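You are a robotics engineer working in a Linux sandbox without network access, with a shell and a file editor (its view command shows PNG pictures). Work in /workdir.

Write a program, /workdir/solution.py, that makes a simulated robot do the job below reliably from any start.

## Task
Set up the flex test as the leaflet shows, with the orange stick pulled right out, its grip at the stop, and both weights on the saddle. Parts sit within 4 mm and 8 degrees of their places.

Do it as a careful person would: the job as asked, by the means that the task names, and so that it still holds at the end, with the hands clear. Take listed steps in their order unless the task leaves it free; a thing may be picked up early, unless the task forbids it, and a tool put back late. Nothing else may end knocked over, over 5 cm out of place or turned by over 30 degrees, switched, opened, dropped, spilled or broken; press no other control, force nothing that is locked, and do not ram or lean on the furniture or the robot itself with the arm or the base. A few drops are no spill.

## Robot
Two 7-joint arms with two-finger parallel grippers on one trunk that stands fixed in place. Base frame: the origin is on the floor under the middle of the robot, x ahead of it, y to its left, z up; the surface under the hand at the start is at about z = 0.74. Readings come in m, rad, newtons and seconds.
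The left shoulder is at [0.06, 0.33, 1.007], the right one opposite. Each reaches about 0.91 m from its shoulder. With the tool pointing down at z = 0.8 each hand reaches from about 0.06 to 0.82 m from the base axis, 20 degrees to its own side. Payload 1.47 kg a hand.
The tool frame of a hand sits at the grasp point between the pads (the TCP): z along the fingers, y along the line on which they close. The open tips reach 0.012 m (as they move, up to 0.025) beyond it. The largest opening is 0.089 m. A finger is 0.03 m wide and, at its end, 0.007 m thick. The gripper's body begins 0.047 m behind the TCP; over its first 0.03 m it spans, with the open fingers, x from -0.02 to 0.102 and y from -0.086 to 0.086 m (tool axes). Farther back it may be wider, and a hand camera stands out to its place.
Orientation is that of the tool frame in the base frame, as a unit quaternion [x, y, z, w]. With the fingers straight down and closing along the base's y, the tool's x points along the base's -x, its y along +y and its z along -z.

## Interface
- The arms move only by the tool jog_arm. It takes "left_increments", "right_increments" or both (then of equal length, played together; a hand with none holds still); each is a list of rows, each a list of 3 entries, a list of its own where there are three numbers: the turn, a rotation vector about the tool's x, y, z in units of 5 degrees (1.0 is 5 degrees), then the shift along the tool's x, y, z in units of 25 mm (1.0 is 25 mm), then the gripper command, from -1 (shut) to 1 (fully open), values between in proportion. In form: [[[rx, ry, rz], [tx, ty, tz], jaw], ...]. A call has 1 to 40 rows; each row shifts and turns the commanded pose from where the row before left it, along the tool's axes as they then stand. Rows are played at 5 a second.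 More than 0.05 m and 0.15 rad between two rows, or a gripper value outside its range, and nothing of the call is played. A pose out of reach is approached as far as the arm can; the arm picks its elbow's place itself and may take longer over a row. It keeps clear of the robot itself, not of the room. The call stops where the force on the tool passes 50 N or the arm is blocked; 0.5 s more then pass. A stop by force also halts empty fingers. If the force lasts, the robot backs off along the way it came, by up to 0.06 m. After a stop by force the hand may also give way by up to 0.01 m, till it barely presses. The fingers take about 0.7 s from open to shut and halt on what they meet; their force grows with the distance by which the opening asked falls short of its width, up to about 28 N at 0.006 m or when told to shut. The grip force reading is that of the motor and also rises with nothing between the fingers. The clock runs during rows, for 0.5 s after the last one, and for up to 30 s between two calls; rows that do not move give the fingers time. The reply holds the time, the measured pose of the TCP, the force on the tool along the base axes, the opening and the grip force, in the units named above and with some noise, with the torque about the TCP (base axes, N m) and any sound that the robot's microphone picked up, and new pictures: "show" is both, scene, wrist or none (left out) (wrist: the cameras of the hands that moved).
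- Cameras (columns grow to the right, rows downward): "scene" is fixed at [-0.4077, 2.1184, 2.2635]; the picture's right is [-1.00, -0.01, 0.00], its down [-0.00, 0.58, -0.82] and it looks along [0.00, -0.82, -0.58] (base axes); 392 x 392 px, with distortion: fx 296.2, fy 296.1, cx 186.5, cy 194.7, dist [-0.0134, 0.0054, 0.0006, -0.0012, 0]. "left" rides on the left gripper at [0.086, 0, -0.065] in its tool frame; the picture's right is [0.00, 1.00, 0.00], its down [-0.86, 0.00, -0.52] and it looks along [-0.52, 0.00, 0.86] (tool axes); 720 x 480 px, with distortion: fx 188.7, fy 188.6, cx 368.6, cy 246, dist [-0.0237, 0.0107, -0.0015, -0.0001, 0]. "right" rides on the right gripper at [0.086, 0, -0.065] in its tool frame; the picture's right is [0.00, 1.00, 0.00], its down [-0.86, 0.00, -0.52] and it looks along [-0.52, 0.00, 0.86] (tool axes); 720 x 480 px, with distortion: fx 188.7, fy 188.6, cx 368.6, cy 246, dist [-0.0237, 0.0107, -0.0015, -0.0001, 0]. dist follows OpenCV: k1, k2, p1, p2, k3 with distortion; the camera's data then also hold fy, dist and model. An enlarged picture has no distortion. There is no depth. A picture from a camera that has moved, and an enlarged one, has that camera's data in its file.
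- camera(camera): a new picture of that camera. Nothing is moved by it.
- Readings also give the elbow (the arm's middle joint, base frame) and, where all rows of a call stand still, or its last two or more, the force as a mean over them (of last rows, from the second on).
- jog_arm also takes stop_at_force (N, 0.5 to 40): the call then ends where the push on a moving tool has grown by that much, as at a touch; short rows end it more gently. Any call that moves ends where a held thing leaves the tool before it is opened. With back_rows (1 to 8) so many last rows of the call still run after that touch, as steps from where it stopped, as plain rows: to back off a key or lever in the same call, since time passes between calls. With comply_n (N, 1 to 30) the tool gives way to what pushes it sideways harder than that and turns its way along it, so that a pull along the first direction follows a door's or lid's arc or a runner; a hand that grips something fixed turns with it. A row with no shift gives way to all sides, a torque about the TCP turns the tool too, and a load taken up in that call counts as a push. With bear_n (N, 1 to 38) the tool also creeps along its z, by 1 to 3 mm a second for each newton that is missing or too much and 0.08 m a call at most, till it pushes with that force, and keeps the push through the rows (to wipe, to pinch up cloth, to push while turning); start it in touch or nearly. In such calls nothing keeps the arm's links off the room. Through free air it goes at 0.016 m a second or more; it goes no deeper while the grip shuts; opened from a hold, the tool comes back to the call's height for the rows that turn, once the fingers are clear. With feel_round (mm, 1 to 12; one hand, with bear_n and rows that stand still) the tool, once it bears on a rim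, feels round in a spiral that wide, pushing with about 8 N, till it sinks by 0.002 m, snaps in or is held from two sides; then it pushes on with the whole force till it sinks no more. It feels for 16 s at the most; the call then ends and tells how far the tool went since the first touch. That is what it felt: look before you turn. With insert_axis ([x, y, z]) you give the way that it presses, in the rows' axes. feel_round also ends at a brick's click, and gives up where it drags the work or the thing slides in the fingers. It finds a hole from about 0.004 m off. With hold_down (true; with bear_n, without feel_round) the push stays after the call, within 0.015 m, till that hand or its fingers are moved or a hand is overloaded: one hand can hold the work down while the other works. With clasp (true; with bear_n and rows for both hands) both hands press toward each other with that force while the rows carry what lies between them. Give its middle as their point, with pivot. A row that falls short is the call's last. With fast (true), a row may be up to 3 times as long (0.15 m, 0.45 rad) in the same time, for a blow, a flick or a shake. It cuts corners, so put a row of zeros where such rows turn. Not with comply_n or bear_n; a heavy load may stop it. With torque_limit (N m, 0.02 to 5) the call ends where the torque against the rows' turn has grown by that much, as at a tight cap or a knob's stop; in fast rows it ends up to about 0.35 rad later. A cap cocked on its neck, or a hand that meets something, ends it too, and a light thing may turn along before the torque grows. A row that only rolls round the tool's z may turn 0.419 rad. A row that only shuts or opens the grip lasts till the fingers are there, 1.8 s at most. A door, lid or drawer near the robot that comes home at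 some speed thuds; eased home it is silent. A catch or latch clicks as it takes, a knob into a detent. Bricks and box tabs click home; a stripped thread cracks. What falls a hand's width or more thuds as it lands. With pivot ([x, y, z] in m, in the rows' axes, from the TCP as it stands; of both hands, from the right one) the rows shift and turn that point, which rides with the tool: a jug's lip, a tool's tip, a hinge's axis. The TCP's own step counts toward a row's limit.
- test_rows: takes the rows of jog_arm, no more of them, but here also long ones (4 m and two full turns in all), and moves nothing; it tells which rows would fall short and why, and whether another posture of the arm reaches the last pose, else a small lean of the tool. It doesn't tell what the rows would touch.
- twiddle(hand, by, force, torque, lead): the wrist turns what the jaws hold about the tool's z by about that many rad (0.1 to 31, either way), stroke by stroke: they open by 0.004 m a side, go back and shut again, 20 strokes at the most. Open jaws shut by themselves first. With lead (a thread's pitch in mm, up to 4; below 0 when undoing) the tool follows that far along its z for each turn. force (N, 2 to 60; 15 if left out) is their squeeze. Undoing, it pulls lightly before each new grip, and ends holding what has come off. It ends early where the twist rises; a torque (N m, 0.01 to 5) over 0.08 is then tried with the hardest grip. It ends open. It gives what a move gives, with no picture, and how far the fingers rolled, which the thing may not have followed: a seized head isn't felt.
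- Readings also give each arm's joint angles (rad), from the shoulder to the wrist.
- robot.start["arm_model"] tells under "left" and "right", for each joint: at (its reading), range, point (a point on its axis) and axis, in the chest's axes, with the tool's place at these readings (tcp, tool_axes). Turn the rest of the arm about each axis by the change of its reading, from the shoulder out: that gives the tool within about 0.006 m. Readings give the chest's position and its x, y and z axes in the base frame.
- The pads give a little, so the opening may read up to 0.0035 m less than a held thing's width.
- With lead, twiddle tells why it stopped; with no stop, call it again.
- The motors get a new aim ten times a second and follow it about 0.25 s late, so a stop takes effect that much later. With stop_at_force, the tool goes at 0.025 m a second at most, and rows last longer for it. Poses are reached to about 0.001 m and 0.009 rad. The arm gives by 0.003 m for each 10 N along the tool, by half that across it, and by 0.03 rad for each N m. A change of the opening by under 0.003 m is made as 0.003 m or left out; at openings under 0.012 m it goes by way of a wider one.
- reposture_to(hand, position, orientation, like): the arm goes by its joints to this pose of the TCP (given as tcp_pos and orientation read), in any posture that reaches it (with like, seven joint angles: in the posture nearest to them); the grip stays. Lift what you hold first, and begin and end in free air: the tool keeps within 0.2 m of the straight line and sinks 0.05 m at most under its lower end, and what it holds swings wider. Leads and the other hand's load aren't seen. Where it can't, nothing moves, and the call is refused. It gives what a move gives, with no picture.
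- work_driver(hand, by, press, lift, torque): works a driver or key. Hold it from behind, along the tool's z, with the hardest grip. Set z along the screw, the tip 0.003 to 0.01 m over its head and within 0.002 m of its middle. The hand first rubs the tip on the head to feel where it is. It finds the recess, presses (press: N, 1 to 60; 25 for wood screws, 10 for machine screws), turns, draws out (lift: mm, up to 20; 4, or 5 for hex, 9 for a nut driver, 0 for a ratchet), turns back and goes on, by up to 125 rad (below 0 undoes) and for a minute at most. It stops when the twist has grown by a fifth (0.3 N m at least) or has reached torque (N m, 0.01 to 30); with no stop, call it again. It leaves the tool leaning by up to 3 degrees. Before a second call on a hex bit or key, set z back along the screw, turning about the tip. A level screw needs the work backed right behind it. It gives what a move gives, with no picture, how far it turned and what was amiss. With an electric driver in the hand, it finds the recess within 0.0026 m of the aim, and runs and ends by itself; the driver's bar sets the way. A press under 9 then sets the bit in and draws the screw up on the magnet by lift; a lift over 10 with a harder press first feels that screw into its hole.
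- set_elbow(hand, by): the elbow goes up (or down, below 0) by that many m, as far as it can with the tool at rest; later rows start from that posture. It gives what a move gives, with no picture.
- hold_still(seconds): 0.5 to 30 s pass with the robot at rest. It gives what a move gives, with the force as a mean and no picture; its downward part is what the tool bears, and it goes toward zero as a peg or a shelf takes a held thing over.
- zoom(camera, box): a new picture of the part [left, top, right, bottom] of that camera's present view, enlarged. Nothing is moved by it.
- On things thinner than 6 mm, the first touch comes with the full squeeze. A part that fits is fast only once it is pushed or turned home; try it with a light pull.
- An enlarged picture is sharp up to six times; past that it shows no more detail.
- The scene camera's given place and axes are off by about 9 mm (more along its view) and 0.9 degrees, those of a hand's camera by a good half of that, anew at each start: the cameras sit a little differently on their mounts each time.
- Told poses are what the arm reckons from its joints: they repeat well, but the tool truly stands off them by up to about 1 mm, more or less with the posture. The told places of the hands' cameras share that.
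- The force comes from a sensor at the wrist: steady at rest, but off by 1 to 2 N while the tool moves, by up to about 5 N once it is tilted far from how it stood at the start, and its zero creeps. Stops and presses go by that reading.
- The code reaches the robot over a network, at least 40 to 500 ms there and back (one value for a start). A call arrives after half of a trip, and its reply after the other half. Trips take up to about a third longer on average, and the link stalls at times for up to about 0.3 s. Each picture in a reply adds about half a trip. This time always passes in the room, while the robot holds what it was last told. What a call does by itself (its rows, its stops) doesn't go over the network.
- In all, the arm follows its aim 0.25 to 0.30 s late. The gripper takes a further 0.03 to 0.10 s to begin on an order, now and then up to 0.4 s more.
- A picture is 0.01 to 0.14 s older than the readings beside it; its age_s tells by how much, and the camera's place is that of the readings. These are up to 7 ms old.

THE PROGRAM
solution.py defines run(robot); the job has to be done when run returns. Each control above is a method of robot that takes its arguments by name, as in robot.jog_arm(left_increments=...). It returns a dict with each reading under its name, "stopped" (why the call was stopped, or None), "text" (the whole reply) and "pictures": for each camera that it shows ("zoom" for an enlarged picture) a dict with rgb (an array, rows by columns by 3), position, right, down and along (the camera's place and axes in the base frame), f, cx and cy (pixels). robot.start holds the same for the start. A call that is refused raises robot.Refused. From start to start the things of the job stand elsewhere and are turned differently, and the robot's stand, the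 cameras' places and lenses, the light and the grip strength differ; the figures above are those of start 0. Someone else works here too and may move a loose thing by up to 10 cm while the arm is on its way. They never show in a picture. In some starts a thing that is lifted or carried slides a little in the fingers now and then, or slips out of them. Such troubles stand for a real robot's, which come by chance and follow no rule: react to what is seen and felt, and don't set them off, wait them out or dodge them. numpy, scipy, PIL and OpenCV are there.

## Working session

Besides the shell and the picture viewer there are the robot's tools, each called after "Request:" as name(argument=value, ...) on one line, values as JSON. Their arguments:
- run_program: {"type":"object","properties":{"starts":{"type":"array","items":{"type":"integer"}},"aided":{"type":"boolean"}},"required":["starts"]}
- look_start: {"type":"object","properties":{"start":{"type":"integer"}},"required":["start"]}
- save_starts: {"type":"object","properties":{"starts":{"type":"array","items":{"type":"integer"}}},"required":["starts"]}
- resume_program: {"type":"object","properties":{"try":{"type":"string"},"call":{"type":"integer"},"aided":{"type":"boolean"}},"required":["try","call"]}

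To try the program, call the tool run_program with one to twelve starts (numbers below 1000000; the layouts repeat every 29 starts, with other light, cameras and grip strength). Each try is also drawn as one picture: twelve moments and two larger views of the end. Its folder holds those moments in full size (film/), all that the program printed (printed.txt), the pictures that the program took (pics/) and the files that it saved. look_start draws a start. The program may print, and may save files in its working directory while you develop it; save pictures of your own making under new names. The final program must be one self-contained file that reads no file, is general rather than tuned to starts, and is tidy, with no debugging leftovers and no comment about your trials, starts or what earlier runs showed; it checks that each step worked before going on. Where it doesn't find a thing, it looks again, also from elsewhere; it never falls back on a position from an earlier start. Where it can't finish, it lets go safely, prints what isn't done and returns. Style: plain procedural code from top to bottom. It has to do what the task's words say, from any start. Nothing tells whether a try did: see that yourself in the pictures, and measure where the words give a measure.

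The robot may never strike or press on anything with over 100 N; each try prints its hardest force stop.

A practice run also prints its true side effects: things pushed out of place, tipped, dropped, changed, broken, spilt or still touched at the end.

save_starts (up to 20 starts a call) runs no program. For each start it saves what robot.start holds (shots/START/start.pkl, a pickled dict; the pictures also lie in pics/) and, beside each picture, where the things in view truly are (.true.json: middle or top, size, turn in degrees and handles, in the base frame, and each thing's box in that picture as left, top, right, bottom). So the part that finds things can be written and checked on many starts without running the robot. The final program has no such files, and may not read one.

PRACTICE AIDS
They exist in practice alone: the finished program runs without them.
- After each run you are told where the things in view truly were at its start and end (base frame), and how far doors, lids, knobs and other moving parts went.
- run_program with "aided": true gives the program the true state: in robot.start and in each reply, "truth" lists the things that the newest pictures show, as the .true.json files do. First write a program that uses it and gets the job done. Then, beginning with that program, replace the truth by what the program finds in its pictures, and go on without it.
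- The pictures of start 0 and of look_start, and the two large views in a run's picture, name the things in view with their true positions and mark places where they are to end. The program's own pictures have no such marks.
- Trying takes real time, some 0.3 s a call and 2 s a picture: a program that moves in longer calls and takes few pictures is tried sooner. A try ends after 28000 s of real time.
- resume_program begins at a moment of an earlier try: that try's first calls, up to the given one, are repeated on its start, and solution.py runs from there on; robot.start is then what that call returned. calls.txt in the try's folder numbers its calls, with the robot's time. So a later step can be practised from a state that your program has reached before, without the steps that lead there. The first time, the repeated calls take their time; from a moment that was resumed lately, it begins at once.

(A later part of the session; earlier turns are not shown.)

```bash
cd /workdir && cat src/d_arm.py src/e_plan.py
```

```text
# ---------------------------------------------------------------- moving the arms

SIDE = {"left": 1, "right": -1}
OTHER = {"left": "right", "right": "left"}
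SHOULDER = {hand: np.array([0.06, 0.33 * side, 1.007]) for hand, side in SIDE.items()}
DOWN = spin(Y, 180)

link = {}
state = {}
jaws = {}
mounts = {}
table_colour = {}
bias = {}
world = {}
mounted = []
setbacks = collections.Counter()


class Trouble(Exception):
    """A step did not go as meant."""


def call(control, **arguments):
    reply = getattr(link["robot"], control)(**arguments)
    state.update({key: value for key, value in reply.items() if key != "pictures"})
    return reply


def reading(hand):
    return frame(state[hand + "_tcp_pos"], Rotation.from_quat(state[hand + "_orientation"]).as_matrix())


def tool(hand):
    """The tool's pose, in step with the told place of its camera."""
    return shift(*bias[hand]) @ reading(hand)


def opening(hand):
    return state[hand + "_gripper_width"]


def hand_pose(place, yaw):
    return shift(*place) @ spin(Z, yaw) @ DOWN


def lean_and_yaw(pose):
    """A tool's turn as a yaw (degrees) about the vertical, then a lean (a rotation vector)."""
    axis = np.cross(-Z, pose[:3, 2])
    lean = unit(axis) * np.arctan2(np.linalg.norm(axis), -pose[2, 2])
    return lean, bearing((twist(np.r_[0, 0, 0, -lean]) @ pose @ DOWN)[:3, 0])


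def heading(hand, place):
    return bearing(np.asarray(place) - SHOULDER[hand])


def wrist_roll(hand, pose):
    """The last joint's angle (degrees from its middle) that a pose needs."""
    flange = apply(pose, (0, 0, -0.247))
    return nearest_turn(lean_and_yaw(pose)[1] - heading(hand, flange) - 180, 0)


def arm_stretch(hand, pose):
    """The distance from the shoulder to the wrist that a pose needs."""
    flange, axis = apply(pose, (0, 0, -0.247)), pose[:3, 2]
    out = flange - SHOULDER[hand]
    return np.linalg.norm(out - 0.076 * unit(out - axis * (out @ axis)))


def within_reach(hand, pose):
    return 0.2 < arm_stretch(hand, pose) < 0.635 and abs(wrist_roll(hand, pose)) < 168


def unwound_yaw(hand, pose):
    return nearest_turn(lean_and_yaw(pose)[1], heading(hand, apply(pose, (0, 0, -0.247))) + 180 * SIDE[hand])


def present_yaw(hand):
    roll = 180 + np.degrees(state[hand + "_joint angles"][6])
    return nearest_turn(lean_and_yaw(tool(hand))[1], heading(hand, tool(hand)[:3, 3]) + SIDE[hand] * roll)


def path_through(hand, goals, stride=0.04, pivot=(0, 0, 0), short_way=False):
    """Poses, a row apart, from the present one through the goals; pivot moves in straight lines."""
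    path, start, yaw = [], tool(hand), present_yaw(hand)
    for goal in goals:
        lean, (goal_lean, goal_yaw) = lean_and_yaw(start)[0], lean_and_yaw(goal)
        goal_yaw = nearest_turn(goal_yaw, yaw) if short_way else unwound_yaw(hand, goal)
        a, b = apply(start, pivot), apply(goal, pivot)
        turn = np.linalg.norm(goal_lean - lean) + np.radians(abs(goal_yaw - yaw))
        count = int(max((np.linalg.norm(b - a) + turn * np.linalg.norm(pivot)) / stride, turn / 0.14)) + 1
        for share in np.arange(1, count + 1) / count:
            path.append(twist(np.r_[a + share * (b - a), lean + share * (goal_lean - lean)])
                        @ spin(Z, yaw + share * (goal_yaw - yaw)) @ DOWN @ shift(*-np.array(pivot)))
        start, yaw = goal, goal_yaw
    return path


def rows_along(hand, path):
    jaw = float(np.clip(2 * jaws[hand] / MAX_OPENING - 1, -1, 1))
    steps = [untwist(inverse(a) @ b) for a, b in zip([tool(hand)] + path, path)]
    return [[(np.degrees(step[3:]) / 5).tolist(), (step[:3] / 0.025).tolist(), jaw] for step in steps]


def can_follow(hand, path):
    rows = rows_along(hand, path[::-(len(path) // 41 + 1)][::-1])
    return "fall short" not in link["robot"].test_rows(**{hand + "_increments": rows})["text"]


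def follow(hand, path, **options):
    """Plays a path and tells why it was stopped, if it was."""
    rows = rows_along(hand, path)
    for first in range(0, len(rows), 40):
        stopped = call("jog_arm", **{hand + "_increments": rows[first:first + 40]}, **options)["stopped"]
        if stopped:
            return stopped
    return None


def move(hand, goal, stride=0.02, **options):
    """A short, straight move that ends at rest."""
    return follow(hand, path_through(hand, [goal], stride, short_way=True) + [goal], **options)


def set_jaws(hand, width):
    jaws[hand] = width
    follow(hand, [tool(hand)] * 5)


# ---------------------------------------------------------------- taking pictures

def shoot(hand, box=None):
    if box is None:
        picture = call("camera", camera=hand)["pictures"][hand]
    else:
        picture = call("zoom", camera=hand, box=[int(round(edge)) for edge in box])["pictures"]["zoom"]
    shot = new_shot(picture, hand, opening(hand))
    bias[hand] = shot["tool"][:3, 3] - reading(hand)[:3, 3]
    return shot


def shoot_at(hand, points, least=120):
    """An enlarged picture that takes in the points (base frame) with a margin."""
    seen = apply(inverse(tool(hand) @ CAMERA_IN_TOOL @ mounts[hand]["pose"]), points)
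    pixels = to_pixels(link["wide"][hand], seen)
    size = np.array(link["wide"][hand]["rgb"].shape[1::-1])
    low, high = pixels.min(0), pixels.max(0)
    half = size / 2 * np.clip(max(((high - low + 16) / size).max(), least / size[0]), 0, 1)
    middle = np.clip((low + high) / 2, half, size - half)
    return shoot(hand, np.r_[middle - half, middle + half])


def calibrate(hand):
    """Finds how the hand's camera sits on its mount from pictures of the fingers."""
    wide = link["wide"][hand]
    pad, tip = wide["width"] / MM / 2, finger_tip(wide["width"]) / MM
    rim = [((-13, 0, -z), (-20, -1, -z)) for z in range(4, 32, 3)]
    rim += [((14, 5, -z), (10, 17, -z)) for z in range(4, 32, 3)]
    rim += [((x, 0, -3), (x, -1, 3)) for x in range(-12, 13, 4)] + [((13, y, -3), (16, y, 2)) for y in (1, 3, 5)]
    rim = np.vstack([(np.array(rim) + (0, pad, tip)) * (MM, side * MM, MM) for side in (-1, 1)])
    dark = cv2.GaussianBlur(-np.log(wide["rgb"].max(2).clip(40, 110).astype(np.float32)), (0, 0), 0.8)
    offsets = np.array(list(itertools.product(np.arange(-21, 21.1, 1.5) * MM, repeat=3)))
    pixels = to_pixels(wide, apply(inverse(CAMERA_IN_TOOL), rim.reshape(-1, 3)) - offsets[:, None])
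    contrast = np.nan_to_num(sample(dark, pixels).reshape(len(offsets), -1, 2) @ (1, -1)).mean(1)
    mounts[hand]["pose"] = frame(offsets[np.argsort(-contrast)[:8]].mean(0))

    shots, outlines = [], []
    for width in (MAX_OPENING, 0.03):
        set_jaws(hand, width)
        outline = new_thing(finger_outline(opening(hand)), np.eye(4), hand)
        points = outline["shape"]["points"]
        for part in ([points] if width < 0.05 else [points[points[:, 1] > 0], points[points[:, 1] < 0]]):
            shots.append(shoot_at(hand, apply(tool(hand), part), least=170))
            shots[-1]["fingers"] = outline
    set_jaws(hand, MAX_OPENING)
    fit(shots, [(mounts[hand], (5, 5, 5, 0.6, 0.6, 0.6))], reaches=(24, 16, 10, 6, 4, 3, 3))
    return np.mean([agreement([shot], shot["fingers"])[0] for shot in shots]) > 0.7


# ---------------------------------------------------------------- keeping clear of things

PARKED = {"left": hand_pose((0.36, 0.58, 1.04), 150), "right": hand_pose((0.36, -0.52, 1.04), -150)}
PARKED_JOINTS = [0.1, -0.5, -0.6, 2.15, -0.3, 1.36, -0.9]


def held_by(hand):
    return next((name for name, thing in world.items() if thing["hand"] == hand), None)


def clearance(shape, pose, names):
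    gaps = [gap_between(shape, pose, world[name]["shape"], world[name]["pose"])
            for name in names if name in world and world[name]["hand"] is None]
    return min(gaps + [1.0])


def height_over_table(shape, pose):
    return apply(pose, surface_points(shape))[:, 2].min() - TABLE


def room_on_the_way(hand, pose, floor):
    """The room around a hand and its load at a pose, and over a level so high above the table."""
    movers = [(hand_shape(max(jaws[hand], opening(hand))), pose)]
    if held_by(hand):
        load = world[held_by(hand)]
        movers.append((load["shape"], pose @ load["pose"]))
    return min(min(clearance(*mover, world), height_over_table(*mover) - floor) for mover in movers)


def at_height(pose, z):
    return shift(z=max(z - pose[2, 3], 0)) @ pose


def route(hand, goal, margin, pivot):
    """A path up, across and down to goal, as low as leaves room on the way."""
    start, best = tool(hand), (-1, None)
    inward = shift(*(SHOULDER[hand] - (start[:3, 3] + goal[:3, 3]) / 2) * (0.25, 0.25, 0))
    floor = 0.055 * (np.linalg.norm(start[:2, 3] - goal[:2, 3]) > 0.03)
    easy = max(0.64, arm_stretch(hand, start), arm_stretch(hand, goal))
    for z in np.arange(min(start[2, 3], goal[2, 3], 1.15), 1.16, 0.02):
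        first, last = at_height(start, z), at_height(goal, z)
        for goals in ([first, last], [first, inward @ first, inward @ last, last]):
            across = path_through(hand, goals, pivot=pivot)[len(path_through(hand, [first])) - 1:]
            room = min(room_on_the_way(hand, pose, floor) for pose in across[::2] + [last])
            strain = max(max(arm_stretch(hand, pose) for pose in across) - easy, 0)
            best = max(best, (min(room, margin) - strain, goals), key=lambda entry: entry[0])
        if best[0] >= margin:
            break
    return path_through(hand, best[1] + [goal], pivot=pivot) + [goal]


def travel(hand, goal, margin=0.018, pivot=(0, 0, 0)):
    """Takes a hand to goal; an empty one whose arm is wound up goes by way of its parking place."""
    path = route(hand, goal, margin, pivot)
    if not can_follow(hand, path) and not held_by(hand):
        park(hand)
        path = route(hand, goal, margin, pivot)
    stopped = follow(hand, path) if can_follow(hand, path) else "out of reach"
    check_grip(hand)
    if stopped or np.linalg.norm(tool(hand)[:3, 3] - goal[:3, 3]) > 0.01:
        raise Trouble(f"the {hand} hand did not get through ({stopped})")


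def park(hand):
    """Takes a hand out of the way and unwinds its arm there."""
    goal = PARKED[hand]
    if np.linalg.norm(tool(hand)[:3, 3] - goal[:3, 3]) > 0.02:
        if follow(hand, route(hand, goal, 0.04, (0, 0, 0))):
            raise Trouble(f"the {hand} hand met something on its way aside")
    if np.abs(np.array(state[hand + "_joint angles"]) - PARKED_JOINTS).max() > 1:
        call("reposture_to", hand=hand, position=goal[:3, 3].tolist(), like=PARKED_JOINTS,
             orientation=Rotation.from_matrix(goal[:3, :3]).as_quat().tolist())


def check_grip(hand):
    name = held_by(hand)
    if name and opening(hand) < world[name]["width"] - 0.006:
        del world[name]
        raise Trouble(f"the {name} slipped out of the {hand} hand")


# ---------------------------------------------------------------- choosing hand and hold

def grasps(name):
    """Ways to hold a part: the tool's pose in the part's frame, the width gripped and a cost."""
    found = []
    for (yaw, width, low, high, cost), pitch in itertools.product(KIT[name]["holds"], (0, 12, -12, 24, -24)):
        lean = np.radians(abs(pitch))
        tips = low + 10 * np.sin(lean) + 5 * (1 - np.cos(lean))
        level = (tips + high) / 2
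        reach = (level - tips) / np.cos(lean) * MM - finger_tip(width * MM)
        pose = shift(z=level * MM) @ spin(Z, yaw) @ DOWN @ spin(Y, pitch) @ shift(z=reach)
        found.append({"pose": pose, "width": width * MM, "cost": cost + (pitch / 20) ** 2})
    return found


def pose_cost(hand, pose, width, name, hover):
    """How awkward it is for a hand to stand at pose, its jaws just clear of width; infinite where it cannot."""
    above = shift(z=hover) @ pose
    if not (within_reach(hand, pose) and within_reach(hand, above)):
        return np.inf
    shape, lifted = hand_shape(width + JAW_ROOM), shift(z=0.004) @ pose
    under = min(clearance(shape, lifted, ("board", "bed")), height_over_table(shape, lifted))
    beside = clearance(shape, lifted, set(world) - {name, "board", "bed", "leaflet"})
    beside = min(beside, clearance(shape, pose, ["leaflet"]) - 0.008)
    if under < 0.004 or beside < 0.002:
        return np.inf
    stretch = max(arm_stretch(hand, pose), arm_stretch(hand, above))
    return (max(0.007 - under, 0) / 0.002 + (max(0.012 - beside, 0) / 0.006) ** 2 + (max(stretch - 0.6, 0) / 0.03) ** 2
            + (wrist_roll(hand, pose) / 170) ** 6)


def best_turn(hand, name, part_pose, grasp, hover):
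    """Of a part's like poses, the one that suits a hand with this grasp best, with its cost."""
    poses = [part_pose @ spin(Z, turn) for turn in KIT[name]["turns"]]
    costs = [pose_cost(hand, pose @ grasp["pose"], grasp["width"], name, hover) for pose in poses]
    return min(costs), poses[np.argmin(costs)]


def plan_pick(name, seat):
    """The hand and grasp for a part; if none also serves at its seat, one that serves to move it nearer."""
    plans = []
    for hand, grasp in itertools.product(SIDE, grasps(name)):
        cost, pose = best_turn(hand, name, world[name]["pose"], grasp, PICK_HOVER)
        if np.isfinite(cost):
            seat_cost = min(best_turn(hand, name, seat, grasp, 0.06)[0], RELAY_COST)
            cost += setbacks[name, hand] * (0.6 + 0.4 * np.sin(len(plans) + setbacks[name, hand]))
            plans.append({"hand": hand, "grasp": grasp, "tool": pose @ grasp["pose"], "direct": seat_cost < RELAY_COST,
                          "cost": cost + grasp["cost"] + seat_cost})
    if not plans:
        raise Trouble(f"no hand can get at the {name}")
    return min(plans, key=lambda plan: plan["cost"])


def free_spot(name):
    """A bare place on the table that both hands reach with ease."""
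    spots = [shift(x, y, TABLE) for x in np.arange(0.3, 0.5, 0.02) for y in np.arange(-0.12, 0.2, 0.02)]
    room = [min(clearance(WEIGHT["shape"], spot, set(world) - {name}), 0.07)
            - 0.1 * np.linalg.norm(spot[:2, 3] - (0.42, 0.03)) for spot in spots]
    return spots[np.argmax(room)]
```

```bash
cd /workdir && cat src/f_find.py src/g_parts.py
```

```text
# ---------------------------------------------------------------- finding things

VIEWS = {"left": [hand_pose((0.52, 0.24, 1.08), 3), hand_pose((0.5, 0.42, 1.05), 75), hand_pose((0.5, 0.2, 1.05), 180),
                  hand_pose((0.62, 0.3, 1.02), 20)],
         "right": [hand_pose((0.52, -0.17, 1.08), 3), hand_pose((0.52, -0.2, 1.05), -80),
                   hand_pose((0.55, -0.2, 1.05), -180), hand_pose((0.66, -0.2, 1.0), -10)]}
BED_PLAY = (6, 6, 1.5, 0.15, 0.15, 2)


def around(place, radius):
    return place + radius * np.vstack([np.eye(3), -np.eye(3)]) * (1, 1, 0.6)


def overview(hand, view):
    travel(hand, VIEWS[hand][view], margin=0.04)
    shot = shoot(hand)
    if hand not in table_colour:
        learn_table_colour(shot)
    return shot


def brightness(shot):
    """The picture's brightness, without the fingers and what is known to stand on the table."""
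    image = blurred(shot, 1.2).mean(2)
    for thing in [own_hand(shot)] + [world[name] for name in ["bed"] if name in world]:
        image[cv2.dilate(silhouette(shot, thing, thing["shape"]["corners"]), np.ones((5, 5))) > 0] = np.nan
    return image


def note_bed(bed):
    """Takes a new pose of the bed, and with it of what is mounted on it."""
    world["bed"], link["bed was at"] = bed, [bed["pose"]]
    for name in mounted:
        world[name]["pose"] = stick_seat() if name == "stick" else seat_of(name)[0]


def find_bed(wide):
    poses = scan(wide, brightness(wide), rectangle_rim(500, 100, BED_TOP), (0.36, 0.84), (-0.2, 0.5), range(-180, 0, 3))
    for pose in link.get("bed was at", []) + poses[:4]:
        shot = shoot_at(wide["hand"], outline_of(new_thing(BED, pose)))
        starts = [pose @ spin(Z, turn) @ shift(x * MM) for turn in (0, 180) for x in (0, -6, 6, -12, 12)]
        score, bed = best_fit([shot], BED, starts, BED_PLAY, screens_for("bed", wide["hand"]), (20, 12, 6, 3))
        if score > 0.65:
            note_bed(bed)
            return


def find_leaflet(wide):
    rim = [[(x, y, max(0, 1.78 * x)) for x in (8, -8)] for y in range(-200, 201, 20)]
    rim += [[(x, side * (210 + out), 1.78 * x) for out in (-8, 8)] for x in range(10, 140, 15) for side in (-1, 1)]
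    leaflet = new_thing(leaflet_shape(), scan(wide, brightness(wide), rim, (0.55, 0.95), (-0.2, 0.5), range(-42, 43, 3))[0])
    fit([wide], [(leaflet, (15, 15, 1, 0.3, 0.3, 5))], reaches=(8, 6, 4, 3))
    if agreement([wide], leaflet)[0] > 0.6:
        world["leaflet"] = leaflet


def find_board(wide):
    wood = colour_mask(wide, "wood").astype(np.float32)
    board = new_thing(board_shape(300, 160),
                      scan(wide, wood, rectangle_rim(300, 160, 9), (0.36, 0.84), (-0.4, 0.15), range(-90, 90, 4))[0])
    shot = shoot_at(wide["hand"], outline_of(board))
    fit([shot], [(board, (10, 10, 0.3, 0.1, 0.1, 5))], reaches=(24, 12, 6, 3))
    if agreement([shot], board)[0] > 0.6:
        world["board"] = board


def look_at(hand, name, place):
    """Takes an enlarged picture of a place and notes the thing if it is there."""
    if name == "stick":
        score, thing = recognise_stick(shoot_at(hand, around(place, 0.17) * (1, 1, 0) + Z * place), place)
    else:
        score, thing = recognise_part(shoot_at(hand, around(place, 0.06)), name, place)
    if score > 0.6:
        world[name] = thing
    return score > 0.6


def find_loose(wide, name):
    return any(look_at(wide["hand"], name, place) for place in patches(wide, name)[:4])


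def find(names):
    """Looks for things from one view after another till all are found."""
    finders = {"bed": find_bed, "leaflet": find_leaflet, "board": find_board}
    for hand in SIDE:
        if tool(hand)[2, 3] < TABLE + 0.24:
            park(hand)
    for name in names:
        world.pop(name, None)
    for view, hand in itertools.product(range(4), SIDE):
        usual = ("bed", "leaflet", "stick")
        wanted = [name for name in names if name not in world and (view or hand == "right" or name in usual)]
        if wanted:
            if view or tool(OTHER[hand])[1, 3] * SIDE[hand] > -0.15:
                park(OTHER[hand])
            wide = overview(hand, view)
            for name in wanted:
                finders[name](wide) if name in finders else find_loose(wide, name)
    missing = [name for name in names if name not in world and name not in ("leaflet", "board")]
    if missing:
        raise Trouble("not found: " + ", ".join(missing))


def refit_bed(hand, x):
    """Fits the bed afresh, above all around x (mm along it), from where the hand is."""
    pose = world["bed"]["pose"]
    near = [(x + dx, y, z) for dx in (-40, 40) for y in (-52, 52) for z in (BED_TOP, POST_TOP if x == POSTS else PIN_TOP)]
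    shots = [shoot_at(hand, apply(pose, np.array(near) * MM)), shoot(hand)]
    starts = [(0, 0, 0), (-5, 0, 0), (5, 0, 0), *itertools.product((-3, 3), (-2, 2), (-2, 2))]
    score, bed = best_fit(shots, BED, [pose @ shift(*np.array(start) * MM) for start in starts], BED_PLAY,
                          screens_for("bed", hand))
    if score < 0.6:
        raise Trouble("the bed is not where it was")
    note_bed(bed)


# ---------------------------------------------------------------- picking up and putting down

def seat_of(name):
    """Where a part belongs, and how far over that it first meets its pins."""
    x, z, entry = SEATS[name]
    return world["bed"]["pose"] @ shift(x * MM, 0, z * MM), entry * MM


def pose_of(name):
    thing = world[name]
    return tool(thing["hand"]) @ thing["pose"] if thing["hand"] else thing["pose"]


def place_of(name):
    return apply(pose_of(name), middle_of(world[name]["shape"]))


def creep(hand, goal, force, stride=0.001, **options):
    """Moves straight towards goal till something is felt; tells whether it was."""
    stopped = follow(hand, path_through(hand, [goal], stride, short_way=True), stop_at_force=force, **options)
    check_grip(hand)
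    return bool(stopped)


def settle_at(hand, goal):
    """Moves to goal and corrects what the readings show to be left."""
    for _ in range(3):
        stopped = move(hand, goal, stride=0.005, stop_at_force=5)
        check_grip(hand)
        if stopped:
            raise Trouble(f"the {hand} hand met something")
        left = untwist(inverse(tool(hand)) @ goal)
        if np.linalg.norm(left[:2]) < 0.7 * MM and np.linalg.norm(left[3:]) < 0.01:
            return


def reach_down(hand, goal, name):
    if creep(hand, shift(z=0.004) @ goal, 5, stride=0.003):
        raise Trouble(f"the fingers met something beside the {name}")
    if creep(hand, goal, 4):
        move(hand, shift(z=0.001) @ tool(hand))


def close_on(hand, name, width):
    """Shuts the jaws on a thing that lies between them and takes it as held."""
    set_jaws(hand, 0)
    if not -0.005 < opening(hand) - width < 0.003:
        raise Trouble(f"the jaws did not close on the {name} as expected")
    pose = inverse(tool(hand)) @ world[name]["pose"]
    world[name] = dict(world[name], pose=pose, hand=hand, width=opening(hand))


def let_go(hand, rise=0.07):
    name = held_by(hand)
    if name:
        world[name] = dict(world[name], pose=pose_of(name), hand=None)
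    set_jaws(hand, min(opening(hand) + JAW_ROOM, MAX_OPENING))
    move(hand, shift(z=rise) @ tool(hand), stride=0.012)


def pick(name):
    """Picks a part up after a last look from just over it; gives the plan that it followed."""
    plan = plan_pick(name, seat_of(name)[0])
    for _ in range(4):
        hand = link["working"] = plan["hand"]
        park(OTHER[hand])
        jaws[hand] = plan["grasp"]["width"] + JAW_ROOM
        travel(hand, shift(z=PICK_HOVER) @ plan["tool"])
        if not look_at(hand, name, place_of(name)) and not find_loose(shoot(hand), name):
            raise Trouble(f"the {name} is not where it was")
        plan = plan_pick(name, seat_of(name)[0])
        if plan["hand"] == hand and np.linalg.norm(plan["tool"][:2, 3] - tool(hand)[:2, 3]) < 0.03:
            break
    else:
        raise Trouble(f"the {name} gives no steady picture")
    jaws[hand] = plan["grasp"]["width"] + JAW_ROOM
    travel(hand, shift(z=PICK_HOVER) @ plan["tool"])
    reach_down(hand, plan["tool"], name)
    close_on(hand, name, plan["grasp"]["width"])
    move(hand, shift(z=0.03) @ tool(hand), stride=0.006)
    check_grip(hand)
    return plan


def look_in_hand(hand):
    """Finds how the part sits between the fingers, where it may have slid or swung."""
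    name = held_by(hand)
    held, pads = world[name], shift(z=finger_tip(opening(hand)) - 0.01)
    shot = shoot_at(hand, np.vstack([outline_of(dict(held, pose=pose_of(name))), around(place_of(name), 0.035)]))
    best = (0, None)
    for across, along, swings, tries in (([0], (0, 3, 6), [0], 3),
                                         (range(-12, 13, 3), range(-3, 19, 3), range(-12, 13, 6), 30),
                                         (range(-12, 13, 4), range(-4, 21, 4), range(-72, 73, 8), 60)):
        guesses = [dict(held, pose=shift(x * MM, 0, z * MM) @ pads @ spin(Y, swing) @ inverse(pads) @ held["pose"])
                   for x, z, swing in itertools.product(across, along, swings)]
        best = max(best, recognise(shot, name, guesses, (3, 3, 3, 4, 4, 3), tries=tries), key=lambda entry: entry[0])
        if best[0] > 0.8:
            break
    if best[0] < 0.6:
        raise Trouble(f"the {name} cannot be made out between the fingers")
    world[name] = best[1]


def present_grasp(hand):
    held = world[held_by(hand)]
    return {"pose": inverse(held["pose"]), "width": held["width"]}


def set_aside(hand):
    """Stands the held part on a free place of the table."""
    name = held_by(hand)
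    spot = free_spot(name)
    cost, pose = min((best_turn(hand, name, spot @ spin(Z, yaw), present_grasp(hand), 0.06)
                      for yaw in ([0] if KIT[name] is WEIGHT else range(0, 180, 30))), key=lambda entry: entry[0])
    if not np.isfinite(cost):
        raise Trouble(f"the {name} cannot be stood up as it is held")
    travel(hand, shift(z=0.03) @ pose @ present_grasp(hand)["pose"])
    look_in_hand(hand)
    move(hand, shift(z=0.006) @ pose @ present_grasp(hand)["pose"], stride=0.008)
    creep(hand, shift(z=-0.01) @ pose @ present_grasp(hand)["pose"], 3)
    let_go(hand)


def press_home(hand, home, entry):
    """Lowers the held part onto its pins; where it lands on them, lifts it and tries a little aside."""
    untried = [np.zeros(3)] + [apply(spin(Z, angle), X * radius * MM)
                               for radius, first in ((1.2, 0), (2.3, 30)) for angle in range(first, 360, 60)]
    hint = np.zeros(3)
    while untried:
        aside = untried.pop(int(np.argmin([np.linalg.norm(spot - hint) + np.linalg.norm(spot) / 2 for spot in untried])))
        settle_at(hand, shift(*aside + Z * (entry + 0.003)) @ home)
        at_rest = np.array(state[hand + "_force"])
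        for _ in range(3):
            top = tool(hand)[2, 3]
            creep(hand, shift(z=home[2, 3] - 0.005 - top) @ tool(hand), 10, comply_n=1.5)
            left = tool(hand)[2, 3] - home[2, 3]
            if left < 0.003:
                return True
            if left > entry - 0.006 or top - tool(hand)[2, 3] < 0.001:
                break
        push = (np.array(state[hand + "_force"]) - at_rest) * (1, 1, 0)
        hint = aside + unit(push) * 1.2 * MM * (np.linalg.norm(push) > 0.6)
        move(hand, shift(z=entry + 0.003 - left) @ tool(hand), stride=0.005)
        check_grip(hand)
    return False


def seat_part(hand):
    """Brings the held part over its pins, lines it up by sight and puts it on."""
    name = held_by(hand)
    seat, entry = seat_of(name)
    cost, goal = best_turn(hand, name, seat, present_grasp(hand), entry + 0.02)
    if not np.isfinite(cost):
        return False
    turn = inverse(seat) @ goal
    for _ in range(2):
        travel(hand, shift(z=entry + 0.025) @ seat_of(name)[0] @ turn @ present_grasp(hand)["pose"])
        look_in_hand(hand)
        refit_bed(hand, SEATS[name][0])
        goal = seat_of(name)[0] @ turn
        if not np.isfinite(pose_cost(hand, goal @ present_grasp(hand)["pose"], world[name]["width"], name, 0.02)):
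            return False
        settle_at(hand, shift(z=entry + 0.01) @ goal @ present_grasp(hand)["pose"])
        look_in_hand(hand)
        if press_home(hand, goal @ present_grasp(hand)["pose"], entry):
            let_go(hand, rise=entry + 0.04)
            return True
    return False


def is_seated(hand, name):
    """Looks whether the part is in its place."""
    world.pop(name, None)
    refit_bed(hand, SEATS[name][0])
    seat, screens = seat_of(name)[0], screens_for(name, hand)
    part = new_thing(KIT[name]["shape"], seat)
    shot = shoot_at(hand, np.vstack([outline_of(part), around(apply(seat, middle_of(part["shape"])), 0.04)]))
    fit([shot], [(part, (2, 2, 3, 2, 2, 2))], screens=screens, reaches=(20, 12, 6, 3))
    coloured = colour_mask(shot, part["shape"]["colours"][0])[silhouette(shot, part) > 0].mean()
    error = untwist(inverse(seat) @ part["pose"])
    if (coloured > 0.35 and agreement([shot], part, screens)[0] > 0.55 and np.linalg.norm(error[:2]) < 0.003
            and abs(error[2]) < 0.004 and np.linalg.norm(error[3:]) < np.radians(5)):
        world[name] = part
    return name in world


def mount_part(name):
    for _ in range(3):
        plan = pick(name)
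        hand = plan["hand"]
        look_in_hand(hand)
        if plan["direct"] and seat_part(hand):
            if is_seated(hand, name):
                return
            raise Trouble(f"the {name} does not look seated")
        set_aside(hand)
    raise Trouble(f"the {name} could not be brought to its place")
```

```bash
cd /workdir && cat src/h_stick.py src/i_main.py
```

```text
# ---------------------------------------------------------------- the stick

STATION = shift(0.36, 0.33, TABLE + 0.07) @ spin(Z, -90)


def stick_grasp(along, pitch, depth):
    """The tool's pose in the stick's frame: so far along it, the camera toward its tip and raised by pitch."""
    return shift(along * MM) @ spin(Z, 180) @ DOWN @ spin(Y, pitch) @ shift(z=depth * MM - finger_tip(TUBE))


def cap_grasp():
    return stick_grasp(252 + sum(world["stick"]["drawn"]), -25, 16)


def stick_seat():
    return world["bed"]["pose"] @ shift((STOP_FACE - BUTT) * MM, 0, STICK_AXIS * MM)


def along_stick(*stations):
    return apply(pose_of("stick"), np.outer(stations, X) * MM)


def level_stick(pose):
    """The same stick with its z axis as near to upright as it goes."""
    aside = unit(np.cross(Z, pose[:3, 0]))
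    return frame(pose[:3, 3], np.column_stack([pose[:3, 0], aside, np.cross(pose[:3, 0], aside)]))


def drawn_out(shot, pose):
    """How far the middle and the tip section are out (mm), from the black collars along the stick."""
    along = np.arange(180, 520, 0.5)
    eye = apply(inverse(pose), camera_pose(shot)[:3, 3])
    toward = unit(eye * (0, 1, 1))
    lines = [along[:, None] * X + 6 * toward + aside * np.cross(X, toward) for aside in (-4.5, -2, 0, 2, 4.5)]
    black = colour_mask(shot, "black").astype(np.float32) * 2 - 1
    black[silhouette(shot, own_hand(shot)) > 0] = 0
    total = np.cumsum(np.nan_to_num(sample(black, project(shot, apply(pose, np.array(lines) * MM)))).mean(0) - 0.2)
    first, middle, tip = np.meshgrid(np.arange(-6, 6.1, 0.5), *[np.arange(0, TRAVEL + 6, 0.5)] * 2, indexing="ij")
    collars = [(203, 217, first), (218, 232, first + middle), (233, 260, first + middle + tip)]
    score = sum(np.interp(end + moved, along, total) - np.interp(start + moved, along, total)
                for start, end, moved in collars)
    if score.max() < 40:
        raise Trouble("the stick's collars cannot be made out")
    best = score > score.max() - 0.5
    return middle[best].mean(), tip[best].mean()


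def note_sections(drawn):
    drawn = tuple(np.clip(drawn, 0, TRAVEL))
    world["stick"].update(shape=stick_shape(*drawn), drawn=drawn)


def right_out():
    return min(world["stick"]["drawn"]) > TRAVEL - 2.5


def survey_stick():
    """Finds the pose and the length of the lying stick from two places over it."""
    def view(aside):
        middle = along_stick(170)[0] + 0.2 * Z
        poses = [hand_pose(middle, bearing(pose_of("stick")[:3, 0]) + turn) @ shift(aside - 0.086) for turn in (90, -90)]
        return min(poses, key=lambda pose: (not within_reach("left", pose), arm_stretch("left", pose)))

    park("right")
    jaws["left"] = MAX_OPENING
    for _ in range(3):
        travel("left", view(-0.04))
        if not look_at("left", "stick", along_stick(60)[0]) and not find_loose(shoot("left"), "stick"):
            raise Trouble("the stick is not where it was")
        if np.linalg.norm((view(-0.04) - tool("left"))[:3, 3]) < 0.03:
            break
    shots = [shoot_at("left", along_stick(-20, 230))]
    move("left", tool("left") @ shift(0.09))
    shots.append(shoot_at("left", along_stick(-20, 230)))
    stick, screens = world["stick"], screens_for("stick", "left")
    fit(shots, [(stick, (5, 5, 15, 0.01, 5, 5))], screens=screens, reaches=(30, 20, 12, 6, 3))
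    if agreement(shots, stick, screens)[0] < 0.6:
        raise Trouble("the stick gives no steady picture")
    shots.append(shoot_at("left", along_stick(180, 520)))
    note_sections(drawn_out(shots[-1], stick["pose"]))
    fit(shots, [(stick, (1, 1, 2, 0.01, 1, 1))], screens=screens, reaches=(6, 3))
    stick["pose"] = level_stick(stick["pose"])


def take_stick():
    """Takes the stick by its tube with the left hand, leaving room at the cap for the right one."""
    holds, hand = [], hand_shape(0.04)
    for along, pitch, depth in itertools.product((148, 138, 165, 180), (35, 20, 10), (15, 11, 8, 5.5)):
        grasp = stick_grasp(along, pitch, depth)
        if gap_between(hand, grasp, hand, cap_grasp()) > 0.018:
            cost = pose_cost("left", pose_of("stick") @ grasp, TUBE, "stick", PICK_HOVER)
            holds.append((cost + abs(along - 148) / 20 + (35 - pitch) / 20 + (15 - depth) / 3, pose_of("stick") @ grasp))
    cost, goal = min(holds, key=lambda hold: hold[0])
    if not np.isfinite(cost):
        raise Trouble("the left hand cannot get at the stick")
    jaws["left"] = TUBE + JAW_ROOM
    travel("left", shift(z=PICK_HOVER) @ goal)
    reach_down("left", goal, "stick")
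    close_on("left", "stick", TUBE)


def look_at_held_stick():
    """Finds how the stick sits between the fingers, however far its sections are out."""
    held, pads = world["stick"], shift(z=finger_tip(opening("left")) - 0.015)
    shot = shoot_at("left", along_stick(60, 270))
    poses = [pads @ spin(Y, swing) @ inverse(pads) @ held["pose"] @ shift(x * MM, 0, z * MM)
             for x, z, swing in itertools.product(range(-12, 13, 4), range(-12, 5, 4), range(-8, 9, 4))]
    for shape in (held["shape"], stick_shape(TRAVEL, TRAVEL), stick_shape(0, TRAVEL), stick_shape(0, 0)):
        for tried, enough in (([held["pose"]], 0.55), (poses, 0.5)):
            guesses = [dict(held, shape=shape, pose=pose) for pose in tried]
            score, thing = recognise(shot, "stick", guesses, (3, 0.5, 3, 0.01, 0.3, 0.3), tries=15)
            if score > enough:
                held["pose"] = thing["pose"]
                return
    raise Trouble("the stick cannot be made out between the fingers")


def stick_from_right(start, end):
    """An enlarged picture of the held stick from the right camera, and the stick's pose in it."""
    shot = shoot_at("right", along_stick(start, end), least=200)
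    starts = [pose_of("stick") @ shift(y=aside * MM) for aside in (0, -3, 3, -6, 6)]
    left_hand = new_thing(hand_shape(opening("left")), tool("left"))
    stick = best_fit([shot], world["stick"]["shape"], starts, (2, 3, 2, 0.01, 0.5, 0.5), [left_hand])[1]
    return shot, level_stick(stick["pose"])


def pull_out():
    """The left hand holds the stick in front of the robot, and the right hand draws it out by its cap."""
    travel("left", STATION @ inverse(world["stick"]["pose"]))
    for force in (12, 18, 24, 30):
        look_at_held_stick()
        move("left", STATION @ inverse(world["stick"]["pose"]), stride=0.01)
        out = sum(world["stick"]["drawn"])
        jaws["right"] = 0.04
        travel("right", level_stick(pose_of("stick")) @ shift(0.03, 0, 0.06) @ cap_grasp())
        stick = stick_from_right(180, 270 + out)[1]
        if creep("right", stick @ cap_grasp(), 5, stride=0.003):
            raise Trouble("the right hand met something beside the stick")
        set_jaws("right", 0)
        start, way = tool("right"), stick[:3, 0] * MM
        creep("right", shift(*way * (2 * TRAVEL - out + 15)) @ start, force, stride=0.007)
        set_jaws("right", 0.04)
        move("right", shift(z=0.05) @ tool("right"))
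        check_grip("left")
        note_sections((TRAVEL, TRAVEL))
        look_at_held_stick()
        travel("right", level_stick(pose_of("stick")) @ shift(z=0.14) @ stick_grasp(400, 0, 0))
        note_sections(drawn_out(*stick_from_right(190, 520)))
        if right_out():
            park("right")
            return
    raise Trouble("the stick would not come right out")


def lay_stick():
    """Lowers the stick between the posts, tip first so that it levels itself, and draws it back to the stop."""
    def holding(x, z):
        pose = stick_seat() @ shift((x + 57) * MM, 0, z * MM) @ spin(Y, 1.2) @ shift(-57 * MM)
        return pose @ inverse(world["stick"]["pose"])

    travel("left", holding(10, 88), pivot=apply(world["stick"]["pose"], (0.25, 0, 0)))
    for z in (32, 14):
        look_at_held_stick()
        refit_bed("left", -100)
        settle_at("left", holding(10, z))
    if not creep("left", holding(10, -10), 5):
        raise Trouble("the stick did not meet the rests")
    if tool("left")[2, 3] > holding(10, 7)[2, 3]:
        raise Trouble("the stick met something over the rests")
    move("left", shift(z=0.003) @ tool("left"))
    way = stick_seat()[:3, 0] * MM
    if not creep("left", shift(*way * -20) @ tool("left"), 2.5, stride=0.0005):
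        raise Trouble("the stick's butt did not meet the stop")
    creep("left", shift(*way * 0.3 - 0.008 * Z) @ tool("left"), 3)
    let_go("left", rise=0.1)


def stick_is_laid():
    """Looks whether the stick lies right out in both rests, and slides it to the stop if there is a gap."""
    for _ in range(3):
        survey_stick()
        seen = pose_of("stick")
        refit_bed("left", GRIP_PINS)
        butt, tip = apply(inverse(stick_seat()) @ seen, [(0, 0, 0), (0.45, 0, 0)]) / MM
        if not right_out() or max(abs(butt[1]), abs(tip[1])) > 3 or max(abs(butt[2]), abs(tip[2])) > 6 or butt[0] > 25:
            return False
        if butt[0] < 2.5:
            return True
        world["stick"]["pose"] = seen
        take_stick()
        creep("left", shift(*stick_seat()[:3, 0] * -(butt[0] + 0.5) * MM) @ tool("left"), 7)
        let_go("left", rise=0.1)
    return False


def mount_stick():
    survey_stick()
    take_stick()
    move("left", shift(z=0.04) @ tool("left"), stride=0.006)
    check_grip("left")
    if not right_out():
        pull_out()
    lay_stick()
    if not stick_is_laid():
        raise Trouble("the stick does not lie as it should")


# ---------------------------------------------------------------- the job

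STEPS = ["grip rest", "tip rest", "stick", "saddle", "first weight", "second weight"]


def wake(robot):
    link["robot"] = robot
    state.update({key: value for key, value in robot.start.items() if key != "pictures"})
    link["wide"] = {hand: new_shot(robot.start["pictures"][hand], hand, opening(hand)) for hand in SIDE}
    for hand in SIDE:
        mounts[hand], bias[hand], jaws[hand] = {"pose": np.eye(4)}, np.zeros(3), MAX_OPENING
        for view in range(4):
            if calibrate(hand):
                break
            travel(hand, VIEWS[hand][view])
            link["wide"][hand] = shoot(hand)
        else:
            raise Trouble(f"the {hand} camera does not show its fingers")


def empty_hands():
    """Puts down whatever the hands hold and lifts them clear."""
    for hand in sorted(SIDE, key=lambda hand: held_by(hand) is not None):
        name = held_by(hand)
        try:
            if name:
                spot = STATION if name == "stick" else shift(z=0.03) @ free_spot(name) @ spin(Z, bearing(pose_of(name)[:3, 0]))
                travel(hand, spot @ inverse(world[name]["pose"]))
        except (Trouble, link["robot"].Refused) as trouble:
            print("While putting down:", trouble)
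        if held_by(hand):
            follow(hand, path_through(hand, [shift(z=TABLE - tool(hand)[2, 3]) @ tool(hand)], 0.003, short_way=True),
                   stop_at_force=3)
        if tool(hand)[2, 3] < TABLE + 0.2:
            let_go(hand)


def in_place(name):
    """Looks whether a step that met trouble has come out right all the same."""
    if name == "stick":
        find(["stick"])
        return np.linalg.norm((pose_of("stick") - stick_seat())[:3, 3]) < 0.03 and stick_is_laid()
    seat = seat_of(name)[0]
    views = [(hand, hand_pose(seat[:3, 3] + 0.13 * Z, heading(hand, seat[:3, 3]) + 150 * SIDE[hand]) @ shift(-0.04))
             for hand in SIDE]
    hand, view = min(views, key=lambda entry: arm_stretch(*entry))
    park(OTHER[hand])
    jaws[hand] = MAX_OPENING
    travel(hand, view)
    return is_seated(hand, name)


def carry_out(name):
    """Does one step; after trouble it empties the hands, looks at everything afresh and tries again."""
    for attempt in range(8):
        try:
            if attempt:
                empty_hands()
                find(["bed"])
                if in_place(name):
                    return
            if attempt or "bed" not in world:
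                find([other for other in ["bed", "leaflet", "board"] if other not in world] + STEPS[len(mounted):])
            return mount_stick() if name == "stick" else mount_part(name)
        except (Trouble, link["robot"].Refused) as trouble:
            print(f"Trouble with the {name}: {trouble}")
            setbacks[name, link.get("working")] += 1
    raise Trouble(f"gave up on the {name}")


def run(robot):
    try:
        wake(robot)
        for name in STEPS:
            carry_out(name)
            mounted.append(name)
        if not stick_is_laid():
            mounted.remove("stick")
    except (Trouble, robot.Refused) as trouble:
        print("Stopping:", trouble)
    try:
        empty_hands()
        for hand in SIDE:
            park(hand)
    except (Trouble, robot.Refused) as trouble:
        print("The hands may not be clear:", trouble)
    undone = [name for name in STEPS if name not in mounted]
    print("Not in place: " + ", ".join(undone) if undone else "The flex test is set up.")
```

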